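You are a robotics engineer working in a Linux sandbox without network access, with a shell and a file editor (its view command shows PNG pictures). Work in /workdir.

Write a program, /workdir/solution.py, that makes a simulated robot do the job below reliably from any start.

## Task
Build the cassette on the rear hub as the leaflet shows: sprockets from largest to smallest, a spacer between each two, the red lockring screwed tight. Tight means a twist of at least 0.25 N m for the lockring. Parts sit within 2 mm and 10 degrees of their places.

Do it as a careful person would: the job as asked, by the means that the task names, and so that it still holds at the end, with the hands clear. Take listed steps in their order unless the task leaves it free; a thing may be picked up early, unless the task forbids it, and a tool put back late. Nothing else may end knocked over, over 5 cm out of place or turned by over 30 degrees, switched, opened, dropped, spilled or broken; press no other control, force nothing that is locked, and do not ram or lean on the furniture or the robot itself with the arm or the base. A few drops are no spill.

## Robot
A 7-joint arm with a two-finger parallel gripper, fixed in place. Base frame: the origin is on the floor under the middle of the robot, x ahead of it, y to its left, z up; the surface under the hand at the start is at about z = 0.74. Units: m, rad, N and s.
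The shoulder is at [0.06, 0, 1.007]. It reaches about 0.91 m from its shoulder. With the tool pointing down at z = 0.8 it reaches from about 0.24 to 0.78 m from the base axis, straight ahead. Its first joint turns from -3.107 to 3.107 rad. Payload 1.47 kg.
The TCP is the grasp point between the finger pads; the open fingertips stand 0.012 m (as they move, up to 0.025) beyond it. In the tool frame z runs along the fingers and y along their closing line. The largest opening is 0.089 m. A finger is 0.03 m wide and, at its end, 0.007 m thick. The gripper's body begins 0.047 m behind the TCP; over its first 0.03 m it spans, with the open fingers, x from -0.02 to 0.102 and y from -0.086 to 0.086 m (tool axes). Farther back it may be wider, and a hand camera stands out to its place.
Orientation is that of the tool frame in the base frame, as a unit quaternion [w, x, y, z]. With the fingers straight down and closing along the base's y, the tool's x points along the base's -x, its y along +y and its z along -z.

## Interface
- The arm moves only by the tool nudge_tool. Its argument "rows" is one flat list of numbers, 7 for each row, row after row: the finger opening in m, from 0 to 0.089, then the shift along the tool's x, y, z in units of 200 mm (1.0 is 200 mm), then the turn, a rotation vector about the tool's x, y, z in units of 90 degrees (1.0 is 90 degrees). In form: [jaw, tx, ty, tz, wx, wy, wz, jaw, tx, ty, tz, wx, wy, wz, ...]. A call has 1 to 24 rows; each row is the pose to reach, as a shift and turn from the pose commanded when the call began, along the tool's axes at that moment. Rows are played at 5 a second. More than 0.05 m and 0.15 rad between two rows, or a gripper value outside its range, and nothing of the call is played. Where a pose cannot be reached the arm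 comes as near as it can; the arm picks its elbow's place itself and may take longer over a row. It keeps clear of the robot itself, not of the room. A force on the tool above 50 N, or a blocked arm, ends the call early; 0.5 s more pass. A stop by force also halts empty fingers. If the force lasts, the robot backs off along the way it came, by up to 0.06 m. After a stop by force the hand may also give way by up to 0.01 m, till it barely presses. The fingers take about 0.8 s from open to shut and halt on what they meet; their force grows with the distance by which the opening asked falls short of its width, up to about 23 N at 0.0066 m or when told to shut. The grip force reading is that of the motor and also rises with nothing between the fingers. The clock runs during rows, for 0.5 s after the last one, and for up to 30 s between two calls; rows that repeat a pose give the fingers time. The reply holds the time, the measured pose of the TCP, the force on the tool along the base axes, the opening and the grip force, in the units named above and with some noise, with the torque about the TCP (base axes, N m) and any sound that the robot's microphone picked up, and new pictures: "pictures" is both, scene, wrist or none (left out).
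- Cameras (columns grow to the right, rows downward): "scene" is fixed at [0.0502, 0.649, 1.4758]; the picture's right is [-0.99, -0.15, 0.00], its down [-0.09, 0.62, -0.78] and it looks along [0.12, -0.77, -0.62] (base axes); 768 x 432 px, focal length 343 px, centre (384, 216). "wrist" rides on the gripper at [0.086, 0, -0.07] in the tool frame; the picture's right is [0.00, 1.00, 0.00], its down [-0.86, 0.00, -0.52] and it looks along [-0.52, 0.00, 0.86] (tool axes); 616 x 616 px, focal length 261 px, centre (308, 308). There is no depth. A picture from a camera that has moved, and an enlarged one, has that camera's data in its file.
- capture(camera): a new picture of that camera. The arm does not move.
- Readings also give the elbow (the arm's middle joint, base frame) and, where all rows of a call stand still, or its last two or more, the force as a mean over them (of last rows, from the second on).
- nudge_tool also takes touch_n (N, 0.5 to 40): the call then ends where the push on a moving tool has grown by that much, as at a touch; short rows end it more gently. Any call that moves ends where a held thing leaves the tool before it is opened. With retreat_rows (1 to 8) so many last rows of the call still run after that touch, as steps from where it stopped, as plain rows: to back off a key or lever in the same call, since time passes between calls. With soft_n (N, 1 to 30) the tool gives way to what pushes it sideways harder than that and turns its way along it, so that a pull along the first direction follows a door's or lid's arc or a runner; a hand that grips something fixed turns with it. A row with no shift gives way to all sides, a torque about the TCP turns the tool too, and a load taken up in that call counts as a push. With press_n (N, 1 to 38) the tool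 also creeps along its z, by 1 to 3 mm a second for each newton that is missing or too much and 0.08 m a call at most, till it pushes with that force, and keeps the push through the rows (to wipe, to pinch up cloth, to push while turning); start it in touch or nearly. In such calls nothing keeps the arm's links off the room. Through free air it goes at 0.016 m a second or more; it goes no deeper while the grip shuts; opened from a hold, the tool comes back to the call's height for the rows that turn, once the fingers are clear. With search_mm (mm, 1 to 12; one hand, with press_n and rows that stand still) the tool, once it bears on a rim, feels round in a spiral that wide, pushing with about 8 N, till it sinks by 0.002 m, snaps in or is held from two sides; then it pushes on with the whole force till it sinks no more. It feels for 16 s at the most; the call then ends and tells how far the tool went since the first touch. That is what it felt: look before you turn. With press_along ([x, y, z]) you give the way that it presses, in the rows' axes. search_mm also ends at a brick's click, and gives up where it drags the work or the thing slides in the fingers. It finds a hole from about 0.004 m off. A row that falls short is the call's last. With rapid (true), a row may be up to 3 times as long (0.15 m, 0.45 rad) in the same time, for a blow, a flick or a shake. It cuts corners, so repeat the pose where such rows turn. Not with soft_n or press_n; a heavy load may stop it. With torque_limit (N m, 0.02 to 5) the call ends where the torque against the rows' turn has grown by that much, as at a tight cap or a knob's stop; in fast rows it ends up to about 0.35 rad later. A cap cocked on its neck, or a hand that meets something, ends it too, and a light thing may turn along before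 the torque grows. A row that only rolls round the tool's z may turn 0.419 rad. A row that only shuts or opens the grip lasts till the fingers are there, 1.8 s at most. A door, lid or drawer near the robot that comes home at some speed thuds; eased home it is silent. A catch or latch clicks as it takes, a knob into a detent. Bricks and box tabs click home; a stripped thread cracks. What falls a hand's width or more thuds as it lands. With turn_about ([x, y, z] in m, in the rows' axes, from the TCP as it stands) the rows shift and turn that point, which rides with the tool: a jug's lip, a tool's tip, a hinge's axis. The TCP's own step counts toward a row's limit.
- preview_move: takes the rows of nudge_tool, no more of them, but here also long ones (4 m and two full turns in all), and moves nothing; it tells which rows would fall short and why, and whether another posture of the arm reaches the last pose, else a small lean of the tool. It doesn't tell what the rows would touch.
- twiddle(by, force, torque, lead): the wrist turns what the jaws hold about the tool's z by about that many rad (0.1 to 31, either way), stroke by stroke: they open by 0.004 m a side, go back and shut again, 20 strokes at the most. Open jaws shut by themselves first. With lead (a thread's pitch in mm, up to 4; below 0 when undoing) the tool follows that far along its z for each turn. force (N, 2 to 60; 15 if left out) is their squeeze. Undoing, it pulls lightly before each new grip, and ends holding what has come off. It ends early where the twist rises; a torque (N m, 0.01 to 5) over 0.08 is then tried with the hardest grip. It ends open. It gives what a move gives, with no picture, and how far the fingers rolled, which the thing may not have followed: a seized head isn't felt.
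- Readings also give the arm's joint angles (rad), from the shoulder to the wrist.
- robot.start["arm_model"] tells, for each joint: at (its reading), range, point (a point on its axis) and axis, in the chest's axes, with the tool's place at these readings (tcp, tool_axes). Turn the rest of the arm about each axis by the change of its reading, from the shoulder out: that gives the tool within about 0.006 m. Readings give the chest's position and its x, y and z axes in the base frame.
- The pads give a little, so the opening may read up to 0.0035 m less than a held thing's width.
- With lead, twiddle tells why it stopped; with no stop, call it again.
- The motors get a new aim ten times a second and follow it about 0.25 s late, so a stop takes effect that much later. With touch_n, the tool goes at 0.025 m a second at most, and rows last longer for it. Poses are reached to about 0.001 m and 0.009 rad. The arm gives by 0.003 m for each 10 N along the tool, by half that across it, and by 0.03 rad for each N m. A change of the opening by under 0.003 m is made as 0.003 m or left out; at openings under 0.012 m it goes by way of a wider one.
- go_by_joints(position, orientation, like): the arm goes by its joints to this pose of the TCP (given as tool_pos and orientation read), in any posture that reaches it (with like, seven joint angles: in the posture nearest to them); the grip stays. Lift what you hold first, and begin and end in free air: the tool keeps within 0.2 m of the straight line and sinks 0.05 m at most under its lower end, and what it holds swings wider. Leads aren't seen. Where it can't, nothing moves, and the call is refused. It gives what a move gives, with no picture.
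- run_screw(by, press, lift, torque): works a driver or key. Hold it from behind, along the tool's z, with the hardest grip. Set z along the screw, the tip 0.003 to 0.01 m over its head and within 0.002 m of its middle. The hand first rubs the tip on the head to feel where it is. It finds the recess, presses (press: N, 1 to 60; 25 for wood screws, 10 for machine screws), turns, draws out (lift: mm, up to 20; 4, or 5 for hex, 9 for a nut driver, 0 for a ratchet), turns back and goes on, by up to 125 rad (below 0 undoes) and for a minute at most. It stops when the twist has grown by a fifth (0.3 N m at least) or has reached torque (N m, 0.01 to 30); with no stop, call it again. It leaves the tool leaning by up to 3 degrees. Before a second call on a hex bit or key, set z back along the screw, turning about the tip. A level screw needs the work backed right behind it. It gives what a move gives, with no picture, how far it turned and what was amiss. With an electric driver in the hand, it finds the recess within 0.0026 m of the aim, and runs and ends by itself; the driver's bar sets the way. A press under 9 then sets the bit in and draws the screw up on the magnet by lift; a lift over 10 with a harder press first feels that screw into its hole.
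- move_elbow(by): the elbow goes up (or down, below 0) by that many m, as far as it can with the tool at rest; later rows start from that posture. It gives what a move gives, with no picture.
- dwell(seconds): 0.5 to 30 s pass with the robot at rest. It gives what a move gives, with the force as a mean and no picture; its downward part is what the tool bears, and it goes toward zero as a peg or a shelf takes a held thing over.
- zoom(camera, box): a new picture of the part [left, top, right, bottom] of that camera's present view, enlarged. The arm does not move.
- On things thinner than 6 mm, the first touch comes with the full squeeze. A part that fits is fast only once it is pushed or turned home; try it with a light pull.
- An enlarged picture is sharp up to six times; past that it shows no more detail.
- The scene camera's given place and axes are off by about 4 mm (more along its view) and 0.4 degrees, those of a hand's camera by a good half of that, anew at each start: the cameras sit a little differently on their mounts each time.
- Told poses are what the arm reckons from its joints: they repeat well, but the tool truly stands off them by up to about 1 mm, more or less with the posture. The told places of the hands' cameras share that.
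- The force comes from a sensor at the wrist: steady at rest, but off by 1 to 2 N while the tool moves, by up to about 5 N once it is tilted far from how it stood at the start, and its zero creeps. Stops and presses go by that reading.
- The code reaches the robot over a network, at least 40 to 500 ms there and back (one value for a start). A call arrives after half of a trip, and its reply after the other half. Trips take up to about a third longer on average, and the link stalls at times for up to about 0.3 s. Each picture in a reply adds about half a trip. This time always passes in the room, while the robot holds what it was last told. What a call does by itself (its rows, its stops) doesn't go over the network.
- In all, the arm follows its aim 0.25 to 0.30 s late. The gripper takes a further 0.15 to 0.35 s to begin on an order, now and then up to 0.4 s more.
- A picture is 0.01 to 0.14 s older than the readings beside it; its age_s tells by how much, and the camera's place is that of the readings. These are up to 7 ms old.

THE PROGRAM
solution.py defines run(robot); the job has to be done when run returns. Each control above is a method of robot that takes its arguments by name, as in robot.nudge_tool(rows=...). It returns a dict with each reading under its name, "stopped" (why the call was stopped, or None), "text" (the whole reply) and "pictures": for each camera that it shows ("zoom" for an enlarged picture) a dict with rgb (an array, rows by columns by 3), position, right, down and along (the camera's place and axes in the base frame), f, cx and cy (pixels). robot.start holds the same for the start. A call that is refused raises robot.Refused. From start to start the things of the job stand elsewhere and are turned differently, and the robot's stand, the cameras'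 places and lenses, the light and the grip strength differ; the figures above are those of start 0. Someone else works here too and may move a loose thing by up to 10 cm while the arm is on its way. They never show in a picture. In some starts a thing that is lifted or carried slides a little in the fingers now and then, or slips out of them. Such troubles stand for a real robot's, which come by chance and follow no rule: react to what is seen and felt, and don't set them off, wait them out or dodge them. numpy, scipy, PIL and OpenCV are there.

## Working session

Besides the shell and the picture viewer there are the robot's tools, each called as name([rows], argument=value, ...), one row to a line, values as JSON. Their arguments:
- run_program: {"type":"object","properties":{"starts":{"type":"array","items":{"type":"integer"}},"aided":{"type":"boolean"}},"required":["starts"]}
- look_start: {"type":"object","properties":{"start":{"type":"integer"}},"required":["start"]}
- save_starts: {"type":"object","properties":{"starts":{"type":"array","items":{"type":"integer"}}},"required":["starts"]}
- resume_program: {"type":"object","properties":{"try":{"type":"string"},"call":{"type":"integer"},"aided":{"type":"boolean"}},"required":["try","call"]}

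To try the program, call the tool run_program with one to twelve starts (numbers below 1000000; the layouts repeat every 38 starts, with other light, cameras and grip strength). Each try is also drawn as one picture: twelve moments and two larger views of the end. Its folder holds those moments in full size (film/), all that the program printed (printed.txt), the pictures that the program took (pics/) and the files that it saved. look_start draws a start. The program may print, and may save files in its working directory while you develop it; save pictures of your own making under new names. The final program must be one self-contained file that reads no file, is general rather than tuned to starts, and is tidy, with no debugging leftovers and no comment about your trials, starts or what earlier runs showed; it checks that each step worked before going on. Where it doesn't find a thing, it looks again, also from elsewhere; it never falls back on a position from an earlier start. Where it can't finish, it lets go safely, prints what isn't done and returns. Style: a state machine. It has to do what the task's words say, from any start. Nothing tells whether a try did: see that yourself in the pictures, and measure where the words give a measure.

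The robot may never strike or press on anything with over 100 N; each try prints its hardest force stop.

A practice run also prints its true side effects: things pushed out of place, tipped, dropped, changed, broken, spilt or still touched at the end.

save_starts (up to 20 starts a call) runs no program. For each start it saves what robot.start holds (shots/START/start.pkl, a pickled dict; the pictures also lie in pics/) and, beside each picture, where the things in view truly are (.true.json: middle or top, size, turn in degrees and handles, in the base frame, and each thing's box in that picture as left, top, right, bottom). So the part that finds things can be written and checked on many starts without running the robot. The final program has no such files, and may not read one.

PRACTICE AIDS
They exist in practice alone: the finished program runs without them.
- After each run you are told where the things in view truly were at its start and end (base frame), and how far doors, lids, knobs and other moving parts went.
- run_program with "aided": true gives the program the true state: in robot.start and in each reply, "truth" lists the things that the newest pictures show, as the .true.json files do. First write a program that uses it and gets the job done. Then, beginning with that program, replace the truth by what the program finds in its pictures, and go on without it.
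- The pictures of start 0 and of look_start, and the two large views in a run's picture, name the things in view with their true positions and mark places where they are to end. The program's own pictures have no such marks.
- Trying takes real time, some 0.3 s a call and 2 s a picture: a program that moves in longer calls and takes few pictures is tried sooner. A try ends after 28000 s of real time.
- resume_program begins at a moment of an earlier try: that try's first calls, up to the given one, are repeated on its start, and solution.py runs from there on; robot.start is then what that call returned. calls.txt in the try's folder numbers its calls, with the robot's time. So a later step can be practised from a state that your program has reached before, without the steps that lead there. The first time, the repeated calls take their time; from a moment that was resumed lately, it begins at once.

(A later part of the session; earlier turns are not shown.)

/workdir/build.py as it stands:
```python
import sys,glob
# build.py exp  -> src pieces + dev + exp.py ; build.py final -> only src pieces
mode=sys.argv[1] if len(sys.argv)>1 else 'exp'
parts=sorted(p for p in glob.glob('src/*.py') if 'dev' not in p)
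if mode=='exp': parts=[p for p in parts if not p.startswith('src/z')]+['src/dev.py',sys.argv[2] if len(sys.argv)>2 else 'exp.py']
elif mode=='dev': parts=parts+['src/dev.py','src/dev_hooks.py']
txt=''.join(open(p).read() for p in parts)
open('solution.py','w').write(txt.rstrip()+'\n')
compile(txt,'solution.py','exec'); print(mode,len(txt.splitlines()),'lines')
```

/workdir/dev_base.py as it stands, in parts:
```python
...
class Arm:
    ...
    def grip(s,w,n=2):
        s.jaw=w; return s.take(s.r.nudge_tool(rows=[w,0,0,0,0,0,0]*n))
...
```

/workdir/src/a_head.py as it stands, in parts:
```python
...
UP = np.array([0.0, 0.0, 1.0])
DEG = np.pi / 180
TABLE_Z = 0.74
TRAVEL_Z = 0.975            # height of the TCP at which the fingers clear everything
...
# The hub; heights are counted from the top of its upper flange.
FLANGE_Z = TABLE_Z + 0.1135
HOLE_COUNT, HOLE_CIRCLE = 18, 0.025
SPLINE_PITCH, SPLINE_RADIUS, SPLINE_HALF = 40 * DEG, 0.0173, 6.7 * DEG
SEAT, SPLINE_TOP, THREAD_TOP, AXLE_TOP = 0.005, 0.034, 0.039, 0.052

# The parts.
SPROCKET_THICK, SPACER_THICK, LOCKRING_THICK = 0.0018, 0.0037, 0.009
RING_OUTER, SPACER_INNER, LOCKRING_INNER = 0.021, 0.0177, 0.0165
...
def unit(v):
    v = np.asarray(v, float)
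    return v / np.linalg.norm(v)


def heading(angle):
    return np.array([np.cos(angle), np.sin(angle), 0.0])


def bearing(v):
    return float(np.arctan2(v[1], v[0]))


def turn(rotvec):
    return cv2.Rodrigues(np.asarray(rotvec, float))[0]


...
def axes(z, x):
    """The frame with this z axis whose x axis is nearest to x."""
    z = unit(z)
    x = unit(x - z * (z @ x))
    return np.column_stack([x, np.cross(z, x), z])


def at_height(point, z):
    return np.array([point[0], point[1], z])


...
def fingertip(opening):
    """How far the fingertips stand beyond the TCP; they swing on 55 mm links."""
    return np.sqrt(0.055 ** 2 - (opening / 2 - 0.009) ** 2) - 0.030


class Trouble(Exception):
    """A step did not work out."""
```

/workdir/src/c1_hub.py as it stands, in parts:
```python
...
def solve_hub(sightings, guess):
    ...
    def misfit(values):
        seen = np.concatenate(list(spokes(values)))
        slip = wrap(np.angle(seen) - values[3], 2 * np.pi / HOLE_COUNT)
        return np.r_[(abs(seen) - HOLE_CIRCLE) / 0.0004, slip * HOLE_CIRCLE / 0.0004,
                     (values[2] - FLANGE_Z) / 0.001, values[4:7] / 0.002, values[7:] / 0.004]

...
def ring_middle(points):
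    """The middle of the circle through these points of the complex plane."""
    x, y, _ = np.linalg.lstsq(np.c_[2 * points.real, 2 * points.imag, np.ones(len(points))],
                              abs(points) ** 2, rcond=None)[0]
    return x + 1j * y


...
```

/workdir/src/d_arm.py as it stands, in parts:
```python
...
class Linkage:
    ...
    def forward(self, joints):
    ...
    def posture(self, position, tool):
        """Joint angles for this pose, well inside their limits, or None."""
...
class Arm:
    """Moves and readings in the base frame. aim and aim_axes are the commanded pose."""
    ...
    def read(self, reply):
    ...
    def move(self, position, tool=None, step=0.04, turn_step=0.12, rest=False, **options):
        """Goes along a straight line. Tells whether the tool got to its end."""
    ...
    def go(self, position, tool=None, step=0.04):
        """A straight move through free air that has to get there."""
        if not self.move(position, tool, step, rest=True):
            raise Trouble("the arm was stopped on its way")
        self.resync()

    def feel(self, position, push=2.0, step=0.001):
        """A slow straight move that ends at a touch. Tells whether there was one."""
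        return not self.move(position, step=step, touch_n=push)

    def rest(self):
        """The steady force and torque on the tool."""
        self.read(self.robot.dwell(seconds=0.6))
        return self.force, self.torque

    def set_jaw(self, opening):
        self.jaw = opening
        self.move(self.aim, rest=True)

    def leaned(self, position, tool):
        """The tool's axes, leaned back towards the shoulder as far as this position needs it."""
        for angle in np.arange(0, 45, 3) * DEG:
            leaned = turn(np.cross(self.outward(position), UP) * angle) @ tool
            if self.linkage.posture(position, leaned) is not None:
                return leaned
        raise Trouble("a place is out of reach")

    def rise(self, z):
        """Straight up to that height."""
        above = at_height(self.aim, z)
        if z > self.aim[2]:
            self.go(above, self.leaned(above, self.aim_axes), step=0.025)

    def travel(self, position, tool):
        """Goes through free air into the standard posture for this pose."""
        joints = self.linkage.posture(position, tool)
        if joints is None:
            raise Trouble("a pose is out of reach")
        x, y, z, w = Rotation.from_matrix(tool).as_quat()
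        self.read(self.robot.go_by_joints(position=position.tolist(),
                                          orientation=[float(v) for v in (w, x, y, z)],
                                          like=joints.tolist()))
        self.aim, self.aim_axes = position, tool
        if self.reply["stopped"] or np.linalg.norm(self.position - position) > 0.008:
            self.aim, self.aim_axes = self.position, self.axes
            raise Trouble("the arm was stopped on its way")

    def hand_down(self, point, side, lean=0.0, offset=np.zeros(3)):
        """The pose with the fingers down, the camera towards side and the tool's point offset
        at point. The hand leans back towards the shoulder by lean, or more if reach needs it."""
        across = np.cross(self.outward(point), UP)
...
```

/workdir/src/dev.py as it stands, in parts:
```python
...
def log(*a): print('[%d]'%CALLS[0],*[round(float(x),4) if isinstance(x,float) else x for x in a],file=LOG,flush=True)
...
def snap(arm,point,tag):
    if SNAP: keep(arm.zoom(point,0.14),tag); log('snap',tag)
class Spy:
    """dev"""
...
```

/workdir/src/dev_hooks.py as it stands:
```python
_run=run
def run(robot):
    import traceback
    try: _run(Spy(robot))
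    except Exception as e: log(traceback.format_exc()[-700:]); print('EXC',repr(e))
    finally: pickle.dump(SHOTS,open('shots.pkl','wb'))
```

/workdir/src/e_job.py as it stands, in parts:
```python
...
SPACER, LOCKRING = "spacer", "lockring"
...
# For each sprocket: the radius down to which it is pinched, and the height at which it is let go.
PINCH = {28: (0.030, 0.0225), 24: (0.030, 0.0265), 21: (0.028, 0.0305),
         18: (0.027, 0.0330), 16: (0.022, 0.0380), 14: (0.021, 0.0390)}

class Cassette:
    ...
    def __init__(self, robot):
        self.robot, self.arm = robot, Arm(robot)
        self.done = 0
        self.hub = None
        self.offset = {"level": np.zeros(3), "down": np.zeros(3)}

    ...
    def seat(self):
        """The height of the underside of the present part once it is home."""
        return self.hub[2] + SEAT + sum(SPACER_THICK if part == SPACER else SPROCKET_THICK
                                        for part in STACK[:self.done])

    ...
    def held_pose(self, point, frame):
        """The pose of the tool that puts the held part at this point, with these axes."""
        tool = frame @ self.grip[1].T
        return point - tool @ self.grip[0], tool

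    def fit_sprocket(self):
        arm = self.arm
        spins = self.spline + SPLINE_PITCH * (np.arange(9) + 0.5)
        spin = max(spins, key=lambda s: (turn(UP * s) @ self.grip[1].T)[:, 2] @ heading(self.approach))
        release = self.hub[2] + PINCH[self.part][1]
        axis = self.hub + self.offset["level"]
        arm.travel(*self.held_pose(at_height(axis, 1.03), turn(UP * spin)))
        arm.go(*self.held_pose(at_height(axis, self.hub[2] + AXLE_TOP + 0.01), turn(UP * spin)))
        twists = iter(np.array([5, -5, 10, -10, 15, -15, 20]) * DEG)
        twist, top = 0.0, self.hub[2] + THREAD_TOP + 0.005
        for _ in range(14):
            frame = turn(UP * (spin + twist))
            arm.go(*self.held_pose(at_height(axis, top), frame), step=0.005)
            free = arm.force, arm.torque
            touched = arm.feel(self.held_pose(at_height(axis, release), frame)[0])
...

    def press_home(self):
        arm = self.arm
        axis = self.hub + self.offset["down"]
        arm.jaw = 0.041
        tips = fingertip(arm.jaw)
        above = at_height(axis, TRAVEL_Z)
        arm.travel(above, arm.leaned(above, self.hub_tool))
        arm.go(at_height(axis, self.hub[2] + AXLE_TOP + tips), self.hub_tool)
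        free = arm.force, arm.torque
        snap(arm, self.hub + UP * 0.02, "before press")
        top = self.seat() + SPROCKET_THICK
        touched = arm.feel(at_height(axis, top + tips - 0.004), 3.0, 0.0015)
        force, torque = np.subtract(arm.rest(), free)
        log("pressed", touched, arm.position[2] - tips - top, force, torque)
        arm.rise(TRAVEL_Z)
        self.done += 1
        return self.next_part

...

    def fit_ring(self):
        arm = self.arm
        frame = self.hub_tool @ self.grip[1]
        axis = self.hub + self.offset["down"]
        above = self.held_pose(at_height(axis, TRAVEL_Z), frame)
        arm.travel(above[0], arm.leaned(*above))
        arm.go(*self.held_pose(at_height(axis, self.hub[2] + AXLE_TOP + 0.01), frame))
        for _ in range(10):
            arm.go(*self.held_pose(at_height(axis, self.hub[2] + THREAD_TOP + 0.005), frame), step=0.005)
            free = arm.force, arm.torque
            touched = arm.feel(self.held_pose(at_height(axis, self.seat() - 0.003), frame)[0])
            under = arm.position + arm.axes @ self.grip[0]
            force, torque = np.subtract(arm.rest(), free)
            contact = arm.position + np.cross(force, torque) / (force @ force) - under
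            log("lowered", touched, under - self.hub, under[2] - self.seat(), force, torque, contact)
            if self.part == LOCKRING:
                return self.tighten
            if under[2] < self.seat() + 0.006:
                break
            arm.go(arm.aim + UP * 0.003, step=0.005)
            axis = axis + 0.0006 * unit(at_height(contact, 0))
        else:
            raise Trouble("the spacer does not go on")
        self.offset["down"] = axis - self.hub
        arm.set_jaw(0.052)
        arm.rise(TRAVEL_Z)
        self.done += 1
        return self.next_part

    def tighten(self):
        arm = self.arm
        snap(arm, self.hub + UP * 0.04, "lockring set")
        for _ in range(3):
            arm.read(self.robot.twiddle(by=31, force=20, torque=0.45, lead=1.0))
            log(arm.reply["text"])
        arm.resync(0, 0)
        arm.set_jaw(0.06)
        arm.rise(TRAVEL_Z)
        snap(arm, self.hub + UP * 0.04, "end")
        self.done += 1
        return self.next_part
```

```bash
cd /workdir && sed -n '55,60p' runs/013_start1/trace.txt | cut -c1-160; cat > exp.py <<'E'
def run(robot):
    rr=robot; robot=Spy(robot); arm=Arm(robot); arm.jaw=0.0
    hub=np.array([0.61,-0.0505,0.8522]); tool=axes(-UP,arm.axes[:,0]); reach=fingertip(0.042)-0.004
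    def pose(o,h): return at_height(hub+np.r_[o,0]/1e3,hub[2]+h+reach)
    def now(): return np.round((arm.position-UP*reach-hub)*1e3,1)
    for o in [(0,0.4),(0.6,0.4),(-0.6,0.4),(0,1),(0,-.2),(1.1,.4),(-1.1,0.4),(0,-.8),(2.2,0.4)]:
        arm.go(pose(o,0.044),tool,0.005); F0,T0=arm.force,arm.torque
        t=arm.feel(pose(o,0.027),5.0); z1=now(); F1=arm.force-F0
        log(o,t,z1,'F',F1,'T',arm.torque-T0,arm.width)
        arm.go(pose(o,0.044),tool,0.005)
    for h in (0.0365,0.046,0.050):
        P=[]
        for a in (0,120,240):
            arm.go(pose((0,.4),h),tool,0.005); F0=arm.force
            t=arm.feel(arm.aim+heading(a*DEG)*0.016,2.0); F,_=arm.rest(); log(h,a,t,now(),F-F0); P.append(now()[0]+1j*now()[1])
        log('centre',np.round(ring_middle(np.array(P)),2))
        arm.go(pose((0,.4),h),tool,0.005)
    arm.go(pose((1.2,.4),0.042),tool,0.005); 
    arm.read(robot.nudge_tool(rows=[0.0,0,0,0,0,0,0]*3,press_n=5,search_mm=2)); log(arm.reply['text'][:600],now())
E
python3 build.py exp
```

```text
55 nudge_tool {} (10, [0.0, 0.5, -0.1, -178.0, 0.0, 0.0, 0.0]) -> 108.6 [0.5379, -0.151, 0.9748] F [-0.14, 0.04, -0.26] T [-0.02, 0.01, -0.01] w 0.0413 J  
56 go_by_joints {}  -> 110.8 [0.6104, -0.0508, 0.9951] F [0.1, 0.1, -0.2] T [-0.03, 0.01, -0.01] w 0.0413 J [-0.105, 0.267, 0.016, 1.621, -0.007, 1.255, 0.698] 
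57 nudge_tool {} (4, [0.0, 0.0, 0.0, 60.8, 0.0, 0.0, 0.0]) -> 112.5 [0.6093, -0.051, 0.9338] F [0.39, 0.16, -0.52] T [-0.03, 0.0, 0.0] w 0.0413 J  
58 nudge_tool {} (6, [0.0, 0.2, -0.8, 17.9, -0.1, 0.0, -0.1]) -> 114.5 [0.6108, -0.0504, 0.9159] F [0.23, 0.03, -0.06] T [0.01, 0.04, -0.01] w 0.0413 J  
59 nudge_tool {'touch_n': 2.0} (22, [0.0, -0.2, 0.4, 21.6, 0.0, 0.0, 0.0]) -> 117.8 [0.6107, -0.0505, 0.9057] F [-0.1, 0.2, 0.0] T [-0.01, 0.04, 0.0] w 0.0413 J
60 dwell {'seconds': 0.6}  -> 119.3 [0.6108, -0.0506, 0.906] F [0.09, -0.04, -0.13] T [-0.01, 0.02, 0.0] w 0.0413 J  
exp 852 lines
```

resume_program(try="013_start1", call=58)

```text
start 1: the program ran to its end; ended at 277 s after 59 calls; force stops 0; side effects: cs cog28 is still touched; cs spacer0 is still touched; picture: runs/015_start1/film.png
truly, at the start (base frame, m): twenty-eight tooth sprocket middle [0.618, 0.169, 0.806], turned -77.0 degrees; sprocket spacer middle [0.538, -0.15, 0.759], turned -113.0 degrees; twenty-four tooth sprocket middle [0.589, 0.291, 0.798], turned -77.0 degrees; sprocket spacer middle [0.508, -0.219, 0.759], turned -113.0 degrees; twenty-one tooth sprocket middle [0.541, 0.279, 0.793], turned -77.0 degrees; sprocket spacer middle [0.478, -0.288, 0.759], turned -113.0 degrees; eighteen tooth sprocket middle [0.57, 0.158, 0.787], turned -77.0 degrees; sprocket spacer middle [0.608, -0.18, 0.759], turned -113.0 degrees; sixteen tooth sprocket middle [0.523, 0.147, 0.783], turned -77.0 degrees; sprocket spacer middle [0.578, -0.249, 0.759], turned -113.0 degrees; fourteen tooth sprocket middle [0.494, 0.268, 0.779], turned -77.0 degrees; lockring middle [0.548, -0.318, 0.761], turned -113.0 degrees
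truly, at the end (base frame, m): twenty-eight tooth sprocket middle [0.61, -0.05, 0.859], turned 150.0 degrees; sprocket spacer middle [0.61, -0.05, 0.872], turned -46.0 degrees; twenty-four tooth sprocket middle [0.589, 0.291, 0.798], turned -77.0 degrees; sprocket spacer middle [0.508, -0.219, 0.759], turned -113.0 degrees; twenty-one tooth sprocket middle [0.541, 0.279, 0.793], turned -77.0 degrees; sprocket spacer middle [0.478, -0.288, 0.759], turned -113.0 degrees; eighteen tooth sprocket middle [0.57, 0.158, 0.787], turned -77.0 degrees; sprocket spacer middle [0.608, -0.18, 0.759], turned -113.0 degrees; sixteen tooth sprocket middle [0.523, 0.147, 0.783], turned -77.0 degrees; sprocket spacer middle [0.578, -0.249, 0.759], turned -113.0 degrees; fourteen tooth sprocket middle [0.494, 0.268, 0.779], turned -77.0 degrees; lockring middle [0.548, -0.318, 0.761], turned -113.0 degrees; leaflet middle [0.849, -0.055, 0.873], turned -74.0 degrees; spacer board middle [0.543, -0.234, 0.748], turned -113.0 degrees; sprocket rack middle [0.558, 0.217, 0.751], turned -77.0 degrees
```

```bash
cd /workdir && cut -c1-600 runs/015_start1/log.txt
```

```text
[2] (0, 0.4) False [ 0.1  0.7 26.9] F [-0.02 -0.01  0.12] T [-0.01 -0.01 -0.01] 0.0413
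[5] (0.6, 0.4) False [ 0.8  0.4 27.8] F [-1.25  0.38  1.76] T [0.02 0.03 0.01] 0.0413
[8] (-0.6, 0.4) False [-0.9  0.8 28.1] F [1.66 1.09 1.86] T [ 0.02 -0.03  0.02] 0.0413
[11] (0, 1) False [-0.4  0.7 27.5] F [-0.13 -0.17  0.1 ] T [0.02 0.   0.01] 0.0413
[14] (0, -0.2) False [ 0.1  0.3 27.4] F [-0.18  1.08  1.15] T [0.01 0.01 0.01] 0.0413
[17] (1.1, 0.4) False [ 1.7  0.7 29.3] F [-1.85  0.14  3.74] T [-0.03  0.07  0.  ] 0.0413
[20] (-1.1, 0.4) False [-0.3  0.8 26.2] F [ 0.05  0.02 -0.21] T [-0.01 -0.01  0.  ] 0.0413
[23] (0, -0.8) False [ 0.2 -1.  29.2] F [ 0.36 -0.37  3.11] T [ 0.04 -0.02 -0.01] 0.0413
[26] (2.2, 0.4) False [ 1.6  0.5 29.1] F [-1.31  0.16  3.76] T [-0.02  0.11  0.  ] 0.0413
[30] 0.0365 0 True [ 4.5  0.  35.3] [-0.24 -0.06  0.09]
[33] 0.0365 120 True [-5.3  9.2 35.7] [ 0.27 -0.18  0.07]
[36] 0.0365 240 True [-1.8 -2.4 36.7] [0.64 0.42 0.77]
[36] centre (-0.73+4.25j)
[40] 0.046 0 False [15.9  0.7 46.2] [-0.09  0.02  0.17]
[43] 0.046 120 False [-7.9 14.3 46.4] [-0.04  0.09  0.48]
[46] 0.046 240 True [ -6.6 -10.1  46.4] [0.48 0.53 0.5 ]
[46] centre (1.17+2.55j)
[50] 0.05 0 False [16.1  0.2 50.1] [-0.01 -0.02  0.01]
[53] 0.05 120 False [-7.8 14.3 50.3] [-0.2   0.   -0.18]
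[56] 0.05 240 False [ -8.4 -13.6  49.3] [ 0.58  1.44 -0.21]
[56] centre (-0.02+0.18j)
[59] t: 276.6
tool_pos: [0.6096, -0.0502, 0.8842]
orientation: [-0.002, 0.919, -0.394, 0.0]
wrist_force: [5.6, 0.8, 2.0]
mean force: [0.24, -0.17, 3.76]
wrist_torque: [-0.08, -0.02, -0.03]
gripper_width: 0.0413
grip_force: 27.5
joint angles: [-0.073, 0.353, -0.021, 1.829, 0.012, 0.958, 0.71]
elbow: [0.21, -0.0121, 1.2641]
joints allow a turn about the tool's z of: [2.443, -4.363]
the tool went since the first touch: [-0.0005, -0.0004, 0.0]
chest position: [-0.0, 0.0, 1.007]
chest axes: [[1.0, 0.0, -0.0001], [0.0, 1.0, 0.0], [0.0001, 0.0, 1.0]] [-0.4  0.3 12.3]
```

```bash
cd /workdir && ls runs/015_start1/film | head -30; sed -n '17,18p;23,37p' runs/015_start1/trace.txt | cut -c1-200
```

```text
00_0s.png
01_20s.png
02_41s.png
03_59s.png
04_80s.png
05_99s.png
06_120s.png
07_144s.png
08_170s.png
09_202s.png
10_239s.png
11_277s.png
17 nudge_tool {'touch_n': 5.0} (18, [0.0, 0.0, -0.0, 17.0, 0.0, 0.0, 0.0]) -> 160.3 [0.6117, -0.0498, 0.9012] F [-1.8, 0.2, 3.4] T [-0.03, 0.06, -0.01] w 0.0413 J  
18 nudge_tool {} (6, [0.0, -0.0, 0.0, -17.0, -0.0, -0.0, -0.0]) -> 162.4 [0.6115, -0.0499, 0.9161] F [-0.06, -0.07, -0.47] T [-0.02, -0.02, -0.01] w 0.0413 J  
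23 nudge_tool {'touch_n': 5.0} (18, [0.0, 0.0, -0.0, 17.0, 0.0, 0.0, 0.0]) -> 176.3 [0.6102, -0.0515, 0.9011] F [0.4, -0.4, 2.7] T [0.03, -0.02, -0.02] w 0.0413 J  
24 nudge_tool {} (6, [0.0, -0.0, 0.0, -17.0, -0.0, -0.0, -0.0]) -> 178.4 [0.6096, -0.0514, 0.9163] F [-0.23, 0.03, -0.42] T [0.0, -0.04, -0.02] w 0.0413 J  
25 nudge_tool {} (3, [0.0, 0.7, -2.4, 0.0, -0.0, -0.0, -0.0]) -> 179.9 [0.612, -0.0502, 0.9165] F [-0.09, 0.04, -0.36] T [-0.01, -0.02, 0.0] w 0.0413 J  
26 nudge_tool {'touch_n': 5.0} (18, [0.0, 0.0, -0.0, 17.0, 0.0, 0.0, 0.0]) -> 184.4 [0.6116, -0.05, 0.901] F [-1.4, 0.2, 3.4] T [-0.03, 0.09, 0.0] w 0.0413 J  
27 nudge_tool {} (6, [0.0, -0.0, 0.0, -17.0, -0.0, -0.0, -0.0]) -> 186.4 [0.6113, -0.05, 0.917] F [-0.15, 0.1, -0.44] T [-0.05, -0.01, -0.01] w 0.0413 J  
28 nudge_tool {} (4, [0.0, -0.9, 0.9, 8.6, 0.3, -0.1, 0.1]) -> 188.1 [0.6104, -0.0497, 0.9081] F [-0.09, 0.01, -0.31] T [-0.01, -0.03, 0.0] w 0.0413 J  
29 nudge_tool {'touch_n': 2.0} (17, [0.0, 11.3, -11.3, -0.0, 0.0, 0.0, 0.0]) -> 190.3 [0.6146, -0.0506, 0.9073] F [-0.3, -0.3, -0.2] T [-0.02, -0.03, -0.01] w 0.0413 J  stopped in row 7: the force on 
30 dwell {'seconds': 0.6}  -> 191.7 [0.6145, -0.0505, 0.9072] F [-0.33, -0.05, -0.22] T [-0.04, -0.01, -0.01] w 0.0413 J  
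31 nudge_tool {} (3, [0.0, -3.2, 3.3, 0.0, -0.0, -0.0, -0.0]) -> 193.1 [0.61, -0.0498, 0.9074] F [-0.11, -0.09, -0.33] T [0.02, 0.02, -0.01] w 0.0413 J  
32 nudge_tool {'touch_n': 2.0} (16, [0.0, -15.5, -4.1, -0.0, 0.0, 0.0, 0.0]) -> 196.8 [0.6047, -0.0412, 0.9076] F [0.2, -0.7, -0.2] T [0.0, -0.02, -0.01] w 0.0413 J  stopped in row 14: the force on th
33 dwell {'seconds': 0.6}  -> 198.2 [0.6047, -0.0413, 0.9076] F [0.16, -0.27, -0.26] T [0.0, 0.0, -0.01] w 0.0413 J  
34 nudge_tool {} (5, [0.0, 10.0, 2.8, -1.0, -0.3, -0.1, 0.0]) -> 200.1 [0.6098, -0.0505, 0.9088] F [-0.05, -0.04, -0.3] T [-0.01, 0.0, -0.02] w 0.0413 J  
35 nudge_tool {'touch_n': 2.0} (16, [0.0, 4.2, 15.4, 0.0, 0.0, 0.0, 0.0]) -> 202.3 [0.6076, -0.0533, 0.9094] F [0.6, 0.6, 0.0] T [0.01, -0.01, -0.02] w 0.0413 J  stopped in row 7: the force on the too
36 dwell {'seconds': 0.6}  -> 203.7 [0.6082, -0.0529, 0.9086] F [0.59, 0.38, 0.47] T [0.02, -0.05, -0.02] w 0.0413 J  
37 nudge_tool {} (3, [0.0, -1.0, -3.8, -0.0, 0.0, 0.0, 0.0]) -> 205.2 [0.6101, -0.0498, 0.909] F [-0.09, -0.2, -0.35] T [0.02, -0.02, -0.02] w 0.0413 J  
```

View /workdir/runs/015_start1/film.png

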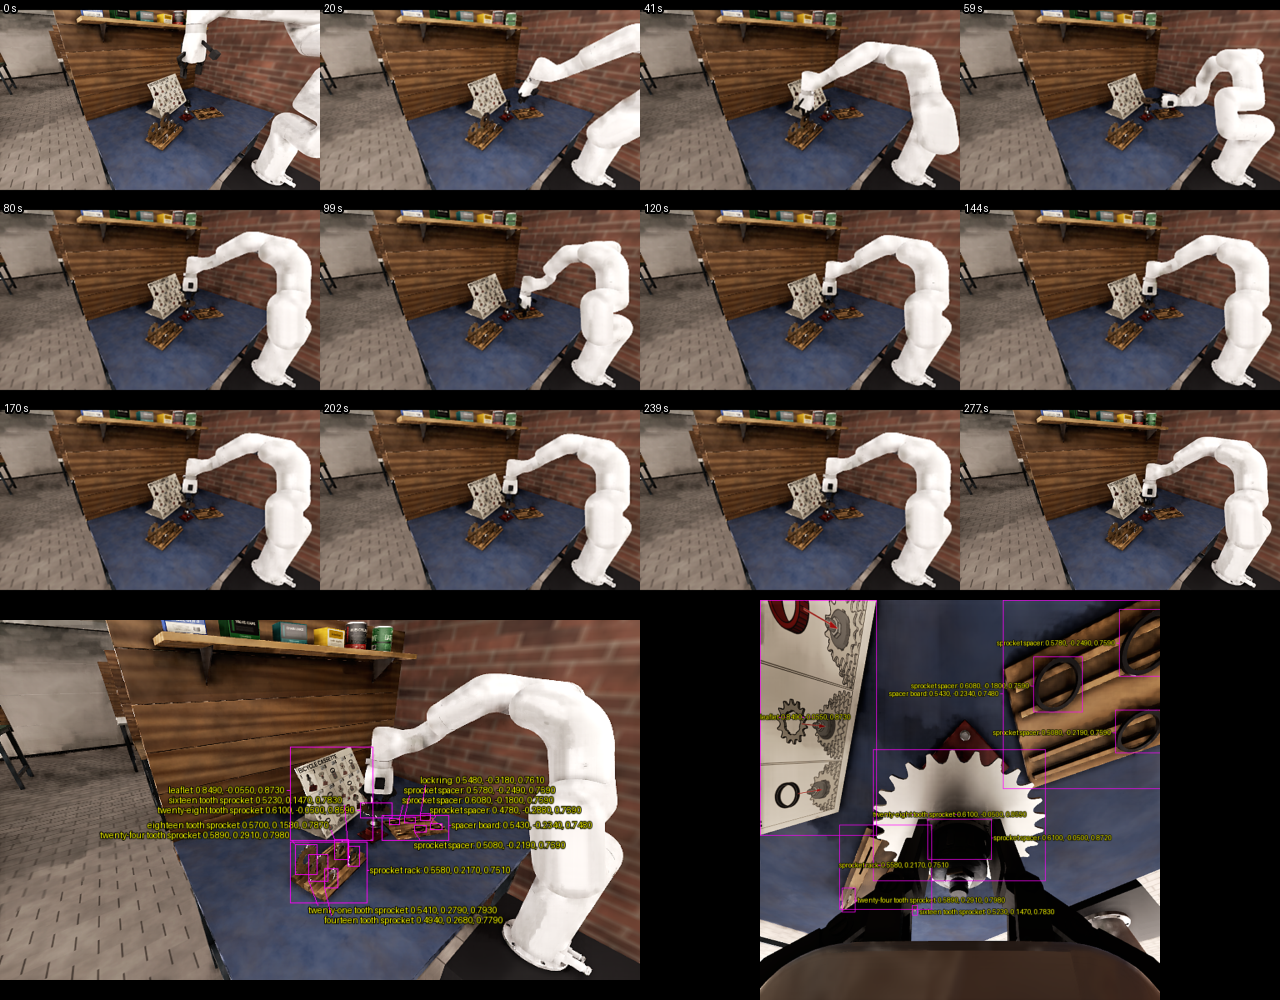

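```bash
cd /workdir
cat > exp.py <<'E'
def run(robot):
    robot=Spy(robot); arm=Arm(robot); arm.jaw=0.0
    hub=np.array([0.6103,-0.1505,0.852]); R=arm.axes; reach=0.030+fingertip(0.0018)
    zt=unit(at_height(R[:,2],0)); tool=np.column_stack([np.cross(-UP,zt),-UP,zt])
    def pose(o,h): return at_height(hub+np.r_[o,0]/1e3,hub[2]+h)-zt*reach
    def now(): return np.round((arm.position+arm.axes[:,2]*reach-hub)*1e3,1)
    for o,h in (((0,0),0.0445),((0,0),0.047),((0,0),0.049),((0,0),0.051),((3,-3),0.0445),((3,-3),0.051)):
        P=[];Fs=[]
        for a in (0,120,240):
            arm.go(pose(o,h),tool,0.005); F0=arm.force
            t=arm.feel(arm.aim+heading(bearing(zt)+a*DEG)*0.02,1.5); P.append(now()[0]+1j*now()[1]); Fs.append(round(np.linalg.norm(arm.force-F0),1))
        c=ring_middle(np.array(P)); log(o,h,'centre',np.round(c,2),'r',round(abs(P[0]-c),1),np.round(P,1),Fs)
        arm.go(pose(o,h),tool,0.005)
    for o in [(-1.3,0.9),(-0.3,0.9),(-1.3,2.0),(-2.4,0.9),(-1.3,-.3),(0.2,0.9)]:
        arm.go(pose(o,0.048),tool,0.005); F0,T0=arm.force,arm.torque
        t=arm.feel(pose(o,0.028),4.0); n=now(); F,T=arm.rest()
        log(o,t,n,'F',F-F0,arm.width)
        arm.go(pose(o,0.048),tool,0.005)
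E
python3 build.py exp
```

```text
exp 851 lines
```

resume_program(try="013_start8", call=30)

```text
start 8: the program ran to its end; ended at 200 s after 66 calls; force stops 0; side effects: cs cog28 is still touched; picture: runs/016_start8/film.png
truly, at the start (base frame, m): twenty-eight tooth sprocket middle [0.522, -0.105, 0.806], turned -120.0 degrees; sprocket spacer middle [0.578, -0.306, 0.759], turned -116.0 degrees; twenty-four tooth sprocket middle [0.584, 0.004, 0.798], turned -120.0 degrees; sprocket spacer middle [0.545, -0.374, 0.759], turned -116.0 degrees; twenty-one tooth sprocket middle [0.541, 0.028, 0.793], turned -120.0 degrees; sprocket spacer middle [0.513, -0.442, 0.759], turned -116.0 degrees; eighteen tooth sprocket middle [0.48, -0.081, 0.787], turned -120.0 degrees; sprocket spacer middle [0.646, -0.339, 0.759], turned -116.0 degrees; sixteen tooth sprocket middle [0.437, -0.057, 0.783], turned -119.0 degrees; sprocket spacer middle [0.614, -0.407, 0.759], turned -116.0 degrees; fourteen tooth sprocket middle [0.499, 0.052, 0.779], turned -119.0 degrees; lockring middle [0.582, -0.475, 0.761], turned -116.0 degrees
truly, at the end (base frame, m): twenty-eight tooth sprocket middle [0.612, -0.15, 0.899], turned 150.0 degrees; sprocket spacer middle [0.578, -0.306, 0.759], turned -116.0 degrees; twenty-four tooth sprocket middle [0.584, 0.004, 0.798], turned -120.0 degrees; sprocket spacer middle [0.545, -0.374, 0.759], turned -116.0 degrees; twenty-one tooth sprocket middle [0.541, 0.028, 0.793], turned -120.0 degrees; sprocket spacer middle [0.513, -0.442, 0.759], turned -116.0 degrees; eighteen tooth sprocket middle [0.48, -0.081, 0.787], turned -120.0 degrees; sprocket spacer middle [0.646, -0.339, 0.759], turned -116.0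 degrees; sixteen tooth sprocket middle [0.437, -0.057, 0.783], turned -119.0 degrees; sprocket spacer middle [0.614, -0.407, 0.759], turned -116.0 degrees; fourteen tooth sprocket middle [0.499, 0.052, 0.779], turned -119.0 degrees; lockring middle [0.582, -0.475, 0.761], turned -116.0 degrees; sprocket rack middle [0.51, -0.029, 0.751], turned -119.0 degrees; spacer board middle [0.58, -0.391, 0.748], turned -116.0 degrees; leaflet middle [0.852, -0.196, 0.873], turned -81.0 degrees
```

```bash
cd /workdir && cut -c1-200 runs/016_start8/log.txt
```

```text
[6] (0, 0) 0.0445 centre (-1.01+0.96j) r 8.7 [ 5.8+6.3j -9.6+2.j   2.4-7.j ] [np.float64(0.2), np.float64(0.8), np.float64(0.9)]
[13] (0, 0) 0.047 centre (-1.04+0.97j) r 11.7 [  7.4+9.1j -12.7+2.2j   3.8-9.7j] [np.float64(0.8), np.float64(0.6), np.float64(0.6)]
[20] (0, 0) 0.049 centre (-1.02+1.08j) r 11.8 [  7.5+9.2j -12.7+2.5j   3.7-9.7j] [np.float64(0.4), np.float64(0.3), np.float64(0.7)]
[27] (0, 0) 0.051 centre (-1.05+1.19j) r 11.6 [  7.9+8.6j -12.6+2.5j   3.5-9.5j] [np.float64(0.7), np.float64(0.6), np.float64(0.7)]
[34] (3, -3) 0.0445 centre (-0.94+0.61j) r 8.5 [ 7.2+2.9j -9.3-0.7j  4.2-6.1j] [np.float64(0.7), np.float64(0.3), np.float64(0.8)]
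[41] (3, -3) 0.051 centre (-1.29+0.69j) r 12.1 [  9.8+5.6j -13.4-0.1j   6. -9.j ] [np.float64(0.6), np.float64(0.4), np.float64(0.9)]
[45] (-1.3, 0.9) False [-1.3  0.5 27.6] F [-0.11  0.17  0.13] 0.0019
[49] (-0.3, 0.9) False [-0.8  0.6 28. ] F [-0.24 -0.08 -0.03] 0.0019
[53] (-1.3, 2.0) False [-1.3  1.  27.4] F [ 0.75 -0.71 -0.28] 0.0019
[57] (-2.4, 0.9) True [-1.7  1.1 39.4] F [ 2.87  0.4  -0.39] 0.0019
[61] (-1.3, -0.3) False [-1.   0.7 27.9] F [-0.16  0.19 -0.11] 0.0019
[65] (0.2, 0.9) True [-0.4  1.  40.8] F [-0.81 -0.2   0.56] 0.0019
```

```bash
cd /workdir
python3 - <<'E'
p='/workdir/src/a_head.py'; s=open(p).read()
s=s.replace("FLANGE_Z = TABLE_Z + 0.1135","FLANGE_Z = TABLE_Z + 0.112")
s=s.replace("SEAT, SPLINE_TOP, THREAD_TOP, AXLE_TOP = 0.005, 0.034, 0.039, 0.052","SEAT, SPLINE_TOP, THREAD_TOP, AXLE_TOP = 0.006, 0.0353, 0.041, 0.053\nAXLE_RADIUS, AXLE_LEVEL = 0.005, 0.049")
s=s.replace("0.0018, 0.0037, 0.009","0.0018, 0.0036, 0.009")
open(p,'w').write(s)
p='/workdir/src/c1_hub.py'; s=open(p).read()
s=s.replace("(values[2] - FLANGE_Z) / 0.001","(values[2] - FLANGE_Z) / 0.0005")
open(p,'w').write(s)
p='/workdir/src/d_arm.py'; s=open(p).read()
old=s[s.index("        x, y, z, w = Rotation.from_matrix(tool).as_quat()"):s.index("        self.aim, self.aim_axes = position, tool\n        if self.reply")]
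new='''        x, y, z, w = Rotation.from_matrix(tool).as_quat()
        try:
            self.read(self.robot.go_by_joints(position=position.tolist(), like=joints.tolist(),
                                              orientation=[float(v) for v in (w, x, y, z)]))
        except self.robot.Refused:
            if not halves:
                return self.go(position, tool)
            half, half_tool = self.linkage.forward((self.joints + joints) / 2)[:2]
            half[2] = max(half[2], min(position[2], self.position[2]))
            self.travel(half, half_tool, False)
            return self.travel(position, tool, False)
'''
s=s.replace(old,new).replace("def travel(self, position, tool):","def travel(self, position, tool, halves=True):")
s=s.replace('''        joints = self.linkage.posture(position, tool)
        if joints is None:
            raise Trouble("a pose is out of reach")
''','''        joints = self.linkage.posture(position, tool)
        if joints is None:
            return self.go(position, tool)
''')
open(p,'w').write(s)
p='/workdir/src/e_job.py'; s=open(p).read()
s=s.replace('''self.offset = {"level": np.zeros(3), "down": np.zeros(3)}''','''self.level_axis = self.down_axis = None''')
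s=s.replace('''PINCH = {28: (0.030, 0.0225), 24: (0.030, 0.0265), 21: (0.028, 0.0305),
         18: (0.027, 0.0330), 16: (0.022, 0.0380), 14: (0.021, 0.0390)}''','''PINCH = {28: (0.030, 0.024), 24: (0.030, 0.028), 21: (0.028, 0.031),
         18: (0.027, 0.033), 16: (0.022, 0.0375), 14: (0.021, 0.0395)}''')
old=s[s.index("    def fit_sprocket(self):"):s.index("    def press_home(self):")]
new='''    def held_point(self):
        return self.arm.position + self.arm.axes @ self.grip[0]

    def feel_axis(self, axis, frame, thickness):
        """Where the held part is concentric with the hub, from three touches of its bore on the axle."""
        arm, touches = self.arm, []
        pose = self.held_pose(at_height(axis, self.hub[2] + AXLE_LEVEL - thickness / 2), frame)
        for angle in self.approach + np.array([0, 120, 240]) * DEG:
            arm.go(*pose, step=0.005)
            if not arm.feel(arm.aim + 0.022 * heading(angle), 1.5):
                raise Trouble("the axle was not felt")
            touches.append(complex(*self.held_point()[:2]))
        middle = ring_middle(np.array(touches))
        axis = np.array([middle.real, middle.imag, axis[2]])
        log("felt", axis - self.hub, abs(touches[0] - middle))
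        arm.go(*self.held_pose(at_height(axis, self.hub[2] + AXLE_LEVEL - thickness / 2), frame), step=0.005)
        return axis

    def fit_sprocket(self):
        arm = self.arm
        spins = self.spline + SPLINE_PITCH * (np.arange(9) + 0.5)
        spin = max(spins, key=lambda s: (turn(UP * s) @ self.grip[1].T)[:, 2] @ heading(self.approach))
        release = self.hub[2] + PINCH[self.part][1]
        axis = self.hub if self.level_axis is None else self.level_axis
        arm.travel(*self.held_pose(at_height(axis, 1.03), turn(UP * spin)))
        arm.go(*self.held_pose(at_height(axis, self.hub[2] + AXLE_TOP + 0.01), turn(UP * spin)))
        twists = iter(np.array([5, -5, 10, -10, 15, -15, 20]) * DEG)
        twist, top = 0.0, self.hub[2] + THREAD_TOP + 0.005
        if self.level_axis is None:
            axis = self.feel_axis(axis, turn(UP * spin), 0.0)
        for _ in range(12):
            frame = turn(UP * (spin + twist))
            arm.go(*self.held_pose(at_height(axis, top), frame), step=0.005)
            free = arm.force
            touched = arm.feel(self.held_pose(at_height(axis, release), frame)[0], 4.0)
            height = self.held_point()[2] - self.hub[2]
            log("lowered", touched, self.held_point() - self.hub, arm.force - free)
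            if not touched or height < SPLINE_TOP - 0.002:
                break
            arm.go(at_height(arm.aim, top), step=0.005)
            if height > (THREAD_TOP + SPLINE_TOP) / 2 + SPROCKET_THICK / 2:
                axis = self.feel_axis(axis, frame, 0.0)
            else:
                twist = next(twists)
        else:
            raise Trouble("the sprocket does not go on")
        self.level_axis = axis
        arm.set_jaw(0.012)
        log("opened", arm.force - free, arm.width)
        arm.go(arm.aim - arm.aim_axes[:, 2] * 0.045, step=0.008)
        arm.go(at_height(arm.aim, 1.0))
        return self.press_home

'''
s=s.replace(old,new)
s=s.replace('''        axis = self.hub + self.offset["down"]
        arm.jaw = 0.041''','''        axis = self.hub
        arm.jaw = 0.041''')
old=s[s.index("    def fit_ring(self):"):s.index("    def tighten(self):")]
new='''    def fit_ring(self):
        arm = self.arm
        frame = self.hub_tool @ self.grip[1]
        axis = self.hub if self.down_axis is None else self.down_axis
        thickness = LOCKRING_THICK if self.part == LOCKRING else SPACER_THICK
        above = self.held_pose(at_height(axis, TRAVEL_Z), frame)
        arm.travel(above[0], arm.leaned(*above))
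        arm.go(*self.held_pose(at_height(axis, self.hub[2] + AXLE_TOP + 0.01), frame))
        if self.down_axis is None or self.part == LOCKRING:
            axis = self.feel_axis(axis, frame, 0.003)
        top = self.hub[2] + THREAD_TOP + 0.004
        for _ in range(5):
            arm.go(*self.held_pose(at_height(axis, top), frame), step=0.005)
            free = arm.force
            touched = arm.feel(self.held_pose(at_height(axis, self.seat()), frame)[0], 2.5)
            under = self.held_point()
            log("lowered", touched, under - self.hub, under[2] - self.seat(), arm.force - free)
            if self.part == LOCKRING:
                return self.tighten
            if under[2] < self.seat() + 0.0052:
                break
            arm.go(self.held_pose(at_height(axis, top), frame)[0], step=0.005)
            axis = self.feel_axis(axis, frame, thickness)
        else:
            raise Trouble("the spacer does not go on")
        self.down_axis = axis
        arm.set_jaw(0.052)
        arm.rise(TRAVEL_Z)
        snap(arm, self.hub + UP * 0.02, "spacer on")
        self.done += 1
        return self.next_part

'''
s=s.replace(old,new)
open(p,'w').write(s)
E
python3 build.py dev
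```

```text
dev 872 lines
```

run_program(starts=[0,8])

```text
start 0: the program ran to its end; ended at 199 s after 92 calls; force stops 0; side effects: none; picture: runs/017_start0/film.png
truly, at the start (base frame, m): twenty-eight tooth sprocket middle [0.709, 0.019, 0.806], turned -72.0 degrees; sprocket spacer middle [0.586, -0.303, 0.759], turned -125.0 degrees; twenty-four tooth sprocket middle [0.67, 0.138, 0.798], turned -72.0 degrees; sprocket spacer middle [0.543, -0.365, 0.759], turned -125.0 degrees; twenty-one tooth sprocket middle [0.623, 0.122, 0.793], turned -72.0 degrees; sprocket spacer middle [0.499, -0.426, 0.759], turned -125.0 degrees; eighteen tooth sprocket middle [0.663, 0.003, 0.787], turned -72.0 degrees; sprocket spacer middle [0.648, -0.347, 0.759], turned -125.0 degrees; sixteen tooth sprocket middle [0.617, -0.012, 0.783], turned -71.0 degrees; sprocket spacer middle [0.605, -0.409, 0.759], turned -125.0 degrees; fourteen tooth sprocket middle [0.577, 0.107, 0.779], turned -71.0 degrees; lockring middle [0.561, -0.47, 0.761], turned -125.0 degrees
truly, at the end (base frame, m): twenty-eight tooth sprocket middle [0.66, -0.2, 0.859], turned 150.0 degrees; twenty-four tooth sprocket middle [0.669, 0.137, 0.798], turned -72.0 degrees; sprocket spacer middle [0.543, -0.365, 0.759], turned -125.0 degrees; twenty-one tooth sprocket middle [0.622, 0.122, 0.792], turned -72.0 degrees; sprocket spacer middle [0.499, -0.426, 0.759], turned -125.0 degrees; eighteen tooth sprocket middle [0.663, 0.003, 0.787], turned -72.0 degrees; sprocket spacer middle [0.648, -0.347, 0.759], turned -125.0 degrees; sixteen tooth sprocket middle [0.617, -0.012, 0.783], turned -71.0 degrees; sprocket spacer middle [0.605, -0.409, 0.759], turned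 -125.0 degrees; fourteen tooth sprocket middle [0.577, 0.107, 0.779], turned -71.0 degrees; lockring middle [0.561, -0.47, 0.761], turned -125.0 degrees; sprocket rack middle [0.645, 0.061, 0.751], turned -71.0 degrees; leaflet middle [0.877, -0.244, 0.873], turned -93.0 degrees
EXC Trouble('the arm was stopped on its way')

start 8: the program ran to its end; ended at 445 s after 205 calls; force stops 0; side effects: cs spacer1 is still touched; picture: runs/017_start8/film.png
truly, at the start (base frame, m): twenty-eight tooth sprocket middle [0.522, -0.105, 0.806], turned -120.0 degrees; sprocket spacer middle [0.578, -0.306, 0.759], turned -116.0 degrees; twenty-four tooth sprocket middle [0.584, 0.004, 0.798], turned -120.0 degrees; sprocket spacer middle [0.545, -0.374, 0.759], turned -116.0 degrees; twenty-one tooth sprocket middle [0.541, 0.028, 0.793], turned -120.0 degrees; sprocket spacer middle [0.513, -0.442, 0.759], turned -116.0 degrees; eighteen tooth sprocket middle [0.48, -0.081, 0.787], turned -120.0 degrees; sprocket spacer middle [0.646, -0.339, 0.759], turned -116.0 degrees; sixteen tooth sprocket middle [0.437, -0.057, 0.783], turned -119.0 degrees; sprocket spacer middle [0.614, -0.407, 0.759], turned -116.0 degrees; fourteen tooth sprocket middle [0.499, 0.052, 0.779], turned -119.0 degrees; lockring middle [0.582, -0.475, 0.761], turned -116.0 degrees
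truly, at the end (base frame, m): twenty-eight tooth sprocket middle [0.61, -0.15, 0.859], turned 150.0 degrees; twenty-four tooth sprocket middle [0.61, -0.15, 0.864], turned 151.0 degrees; sprocket spacer middle [0.609, -0.15, 0.901], turned -57.0 degrees; twenty-one tooth sprocket middle [0.61, -0.15, 0.87], turned 150.0 degrees; sprocket spacer middle [0.513, -0.442, 0.759], turned -116.0 degrees; eighteen tooth sprocket middle [0.48, -0.081, 0.787], turned -120.0 degrees; sixteen tooth sprocket middle [0.437, -0.057, 0.783], turned -119.0 degrees; sprocket spacer middle [0.614, -0.407, 0.759], turned -116.0 degrees; fourteen tooth sprocket middle [0.499, 0.052, 0.779], turned -119.0 degrees; lockring middle [0.582, -0.475, 0.761], turned -116.0 degrees; sprocket rack middle [0.51, -0.029, 0.751], turned -119.0 degrees; leaflet middle [0.852, -0.196, 0.873], turned -81.0 degrees; spacer board middle [0.58, -0.391, 0.748], turned -116.0 degrees
EXC Trouble('the spacer does not go on')
```

```bash
cd /workdir && grep -v snap runs/017_start0/log.txt | cut -c1-130 | head -70
```

```text
[17] hub [ 0.6599 -0.2004  0.852 ] 9.9121 [ 0.0007 -0.0003  0.0038 -0.0019 -0.0021 -0.0002] 0.0001
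[17] == part 28
[19] rack (array([0.648, 0.06 , 0.75 ]), np.float64(5.026548245743669))
[21] sprocket [0.7092 0.0183 0.8064] [288.3905   2.4224   9.9105] 0.6886
[26] weight [-0.44  0.07 -1.23] 0.0021 slant 0.0
[37] felt [0.     0.0003 0.    ] 0.0126
[41] lowered False [-0.0001 -0.0001  0.0239] [ 0.23  0.1  -0.16]
[42] opened [0.11 0.09 0.82] 0.0119
[50] pressed True 0.0005 [-0.45  0.35  0.5 ] [-0.04 -0.04 -0.01]
[51] == part spacer
[53] ring (0.8259023427963257, array([ 0.5854, -0.304 ,  0.757 ])) [-0.0022  0.0004  0.    ]
[58] gripped 0.0413
[67] felt [-0.0013 -0.0006  0.    ] 0.013
[71] lowered True [-0.0011 -0.0001  0.0171] 0.0093 [ 0.94  0.   -0.33]
[78] felt [-0.0008  0.0001  0.    ] 0.0128
[82] lowered True [-0.0005  0.0003  0.0124] 0.0046 [-0.26  0.28  0.42]
[85] == part 24
[87] sprocket [0.6701 0.1367 0.7984] [288.5282   2.4593   9.7649] 0.5441
[92] Traceback (most recent call last):
  File "solution.py", line 870, in run
    try: _run(Spy(robot))
         ~~~~^^^^^^^^^^^^
  File "solution.py", line 843, in run
    state = state()
  File "solution.py", line 683, in pick_sprocket
    arm.go(pinch + up * 0.025, step=0.005)
    ~~~~~~^^^^^^^^^^^^^^^^^^^^^^^^^^^^^^^^
  File "solution.py", line 471, in go
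    raise Trouble("the arm was stopped on its way")
<run_path>.Trouble: the arm was stopped on its way
```

```bash
cd /workdir && sed -i "s/log(traceback.format_exc()\[-700:\])/log('EXC',[(f.name,f.lineno) for f in traceback.extract_tb(e.__traceback__)][2:],repr(e))/" src/dev_hooks.py; tail -4 runs/017_start0/trace.txt | cut -c1-260; tail -2 runs/013_start1/trace.txt | cut -c1-200; grep -v snap runs/017_start8/log.txt | cut -c1-130 | head -48
```

```text
89 nudge_tool {} (5, [24.0, -0.0, -3.9, 91.6, 0.0, 0.0, 0.0]) -> 192.0 [0.6663, 0.1357, 0.884] F [0.2, 0.01, -0.11] T [-0.01, 0.02, 0.01] w 0.0245 J  
90 nudge_tool {'touch_n': 3.0} (11, [24.0, 0.0, -0.0, 30.6, 0.0, 0.0, 0.0]) -> 195.0 [0.6679, 0.1356, 0.8523] F [0.0, -0.1, 0.3] T [0.0, -0.01, 0.02] w 0.0245 J  
91 nudge_tool {} (3, [0.0, 0.0, 0.0, 0.0, 0.0, 0.0, 0.0]) -> 197.0 [0.6678, 0.1356, 0.8526] F [0.04, -0.02, 0.45] T [-0.01, 0.0, 0.03] w 0.0021 J  
92 nudge_tool {} (7, [0.0, 0.0, -0.0, -25.0, 0.0, 0.0, 0.0]) -> 199.2 [0.6669, 0.1353, 0.8778] F [0.15, 0.2, 0.1] T [-0.03, 0.02, 0.01] w 0.0 J  stopped in row 7: the held thing left the tool; the commanded pose is now the measured one
73 nudge_tool {} (3, [0.0, 0.0, 0.0, 0.0, 0.0, 0.0, 0.0]) -> 150.0 [0.5866, 0.2899, 0.853] F [0.05, -0.04, -0.26] T [0.02, -0.01, -0.02] w 0.0019 J  
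74 nudge_tool {} (8, [0.0, -0.0, -0.0, -25.0, 0.0, 0.0, 0.0]) -> 152.3 [0.5859, 0.2892, 0.8781] F [0.08, -0.11, -0.35] T [0.0, -0.02, -0.01] w 0.0 J  stopped in row 8: the held thing left the tool; th
[17] hub [ 0.6103 -0.1506  0.8517] 9.9967 [-0.0023 -0.0001 -0.0006  0.0058 -0.0042  0.0024] 0.0
[17] == part 28
[19] rack (array([ 0.512, -0.03 ,  0.75 ]), np.float64(4.1887902047863905))
[21] sprocket [ 0.5225 -0.1053  0.8066] [241.0966   2.44     9.3421] 0.4192
[26] weight [-0.19  0.02 -1.19] 0.0019 slant 0.0
[35] felt [-0.0008  0.0009  0.    ] 0.0119
[39] lowered False [-0.001   0.0011  0.0237] [ 0.14 -0.08  0.06]
[40] opened [ 0.   -0.09  0.97] 0.0118
[48] pressed True 0.0009 [-0.27 -0.1   0.63] [ 0.06 -0.02 -0.01]
[49] == part spacer
[51] ring (0.9414525628089905, array([ 0.5775, -0.3073,  0.757 ])) [0.0033 0.0016 0.    ]
[56] gripped 0.0411
[65] felt [-0.0008 -0.      0.    ] 0.0127
[68] lowered True [-0.0005  0.0002  0.0302] 0.0224 [ 0.59  0.28 -0.14]
[75] felt [-0.0005  0.      0.    ] 0.0127
[79] lowered True [-0.0005  0.0004  0.0128] 0.005 [0.43 0.1  0.56]
[82] == part 24
[84] sprocket [0.5839 0.0032 0.7984] [240.675    2.6479  10.0298] 0.393
[89] weight [-0.38 -0.29 -0.5 ] 0.0019 slant 0.0
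[94] lowered False [-0.0005  0.0011  0.028 ] [-0.41 -0.07 -0.02]
[95] opened [-0.14 -0.09  0.92] 0.0118
[103] pressed True 0.0009 [-0.1   0.25  0.56] [0.01 0.02 0.01]
[104] == part spacer
[106] ring (0.9260392785072327, array([ 0.6462, -0.3402,  0.757 ])) [0.0038 0.0012 0.    ]
[111] gripped 0.0411
[117] lowered True [ 0.0001 -0.0003  0.0183] 0.0051 [0.07 0.38 0.17]
[120] == part 21
[122] sprocket [0.5403 0.0279 0.7932] [240.2958   2.6416  10.8122] 0.4491
[127] weight [-0.39 -0.23 -0.3 ] 0.0019 slant 0.0
[132] lowered False [-0.0009  0.001   0.0309] [-0.24 -0.09 -0.09]
[133] opened [-0.31 -0.27  2.03] 0.0115
[141] pressed True 0.0012 [-0.29  0.01  0.81] [-0.01 -0.01 -0.01]
[142] == part spacer
[144] ring (0.9379553198814392, array([ 0.5451, -0.375 ,  0.757 ])) [0.0031 0.0013 0.    ]
[149] gripped 0.0411
[155] lowered True [0.     0.     0.0241] 0.0055 [ 0.04 -0.06  0.36]
[162] felt [-0.0003 -0.0003  0.    ] 0.0127
[165] lowered True [-0.0002  0.      0.0314] 0.0128 [ 1.37 -0.06 -0.16]
[172] felt [-0.0005 -0.0004  0.    ] 0.0126
[176] lowered True [-0.     -0.0003  0.024 ] 0.0054 [0.2  0.12 0.95]
[183] felt [-0.0006 -0.0004  0.    ] 0.0125
[186] lowered True [-0.     -0.0001  0.0296] 0.011 [ 1.02  0.52 -0.39]
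[193] felt [-0.0004 -0.0003  0.    ] 0.0127
[197] lowered True [-0.     -0.0002  0.024 ] 0.0054 [0.07 0.07 0.46]
[204] felt [-0.0005 -0.0006  0.    ] 0.0126
[205] Traceback (most recent call last):
  File "solution.py", line 870, in run
    try: _run(Spy(robot))
```

```bash
cd /workdir && cat > exp.py <<'E'
def run(robot):
    robot=Spy(robot); arm=Arm(robot); arm.jaw=0.0
    up=-arm.axes[:,2]; p=arm.aim
    for k in range(1,14):
        ok=arm.move(p+up*0.002*k,step=0.002)
        log(k,ok,arm.position-p,arm.force,arm.width,arm.reply['grip_force'],arm.reply['t'])
        if not ok: break
E
python3 build.py exp
```

```text
exp 866 lines
```

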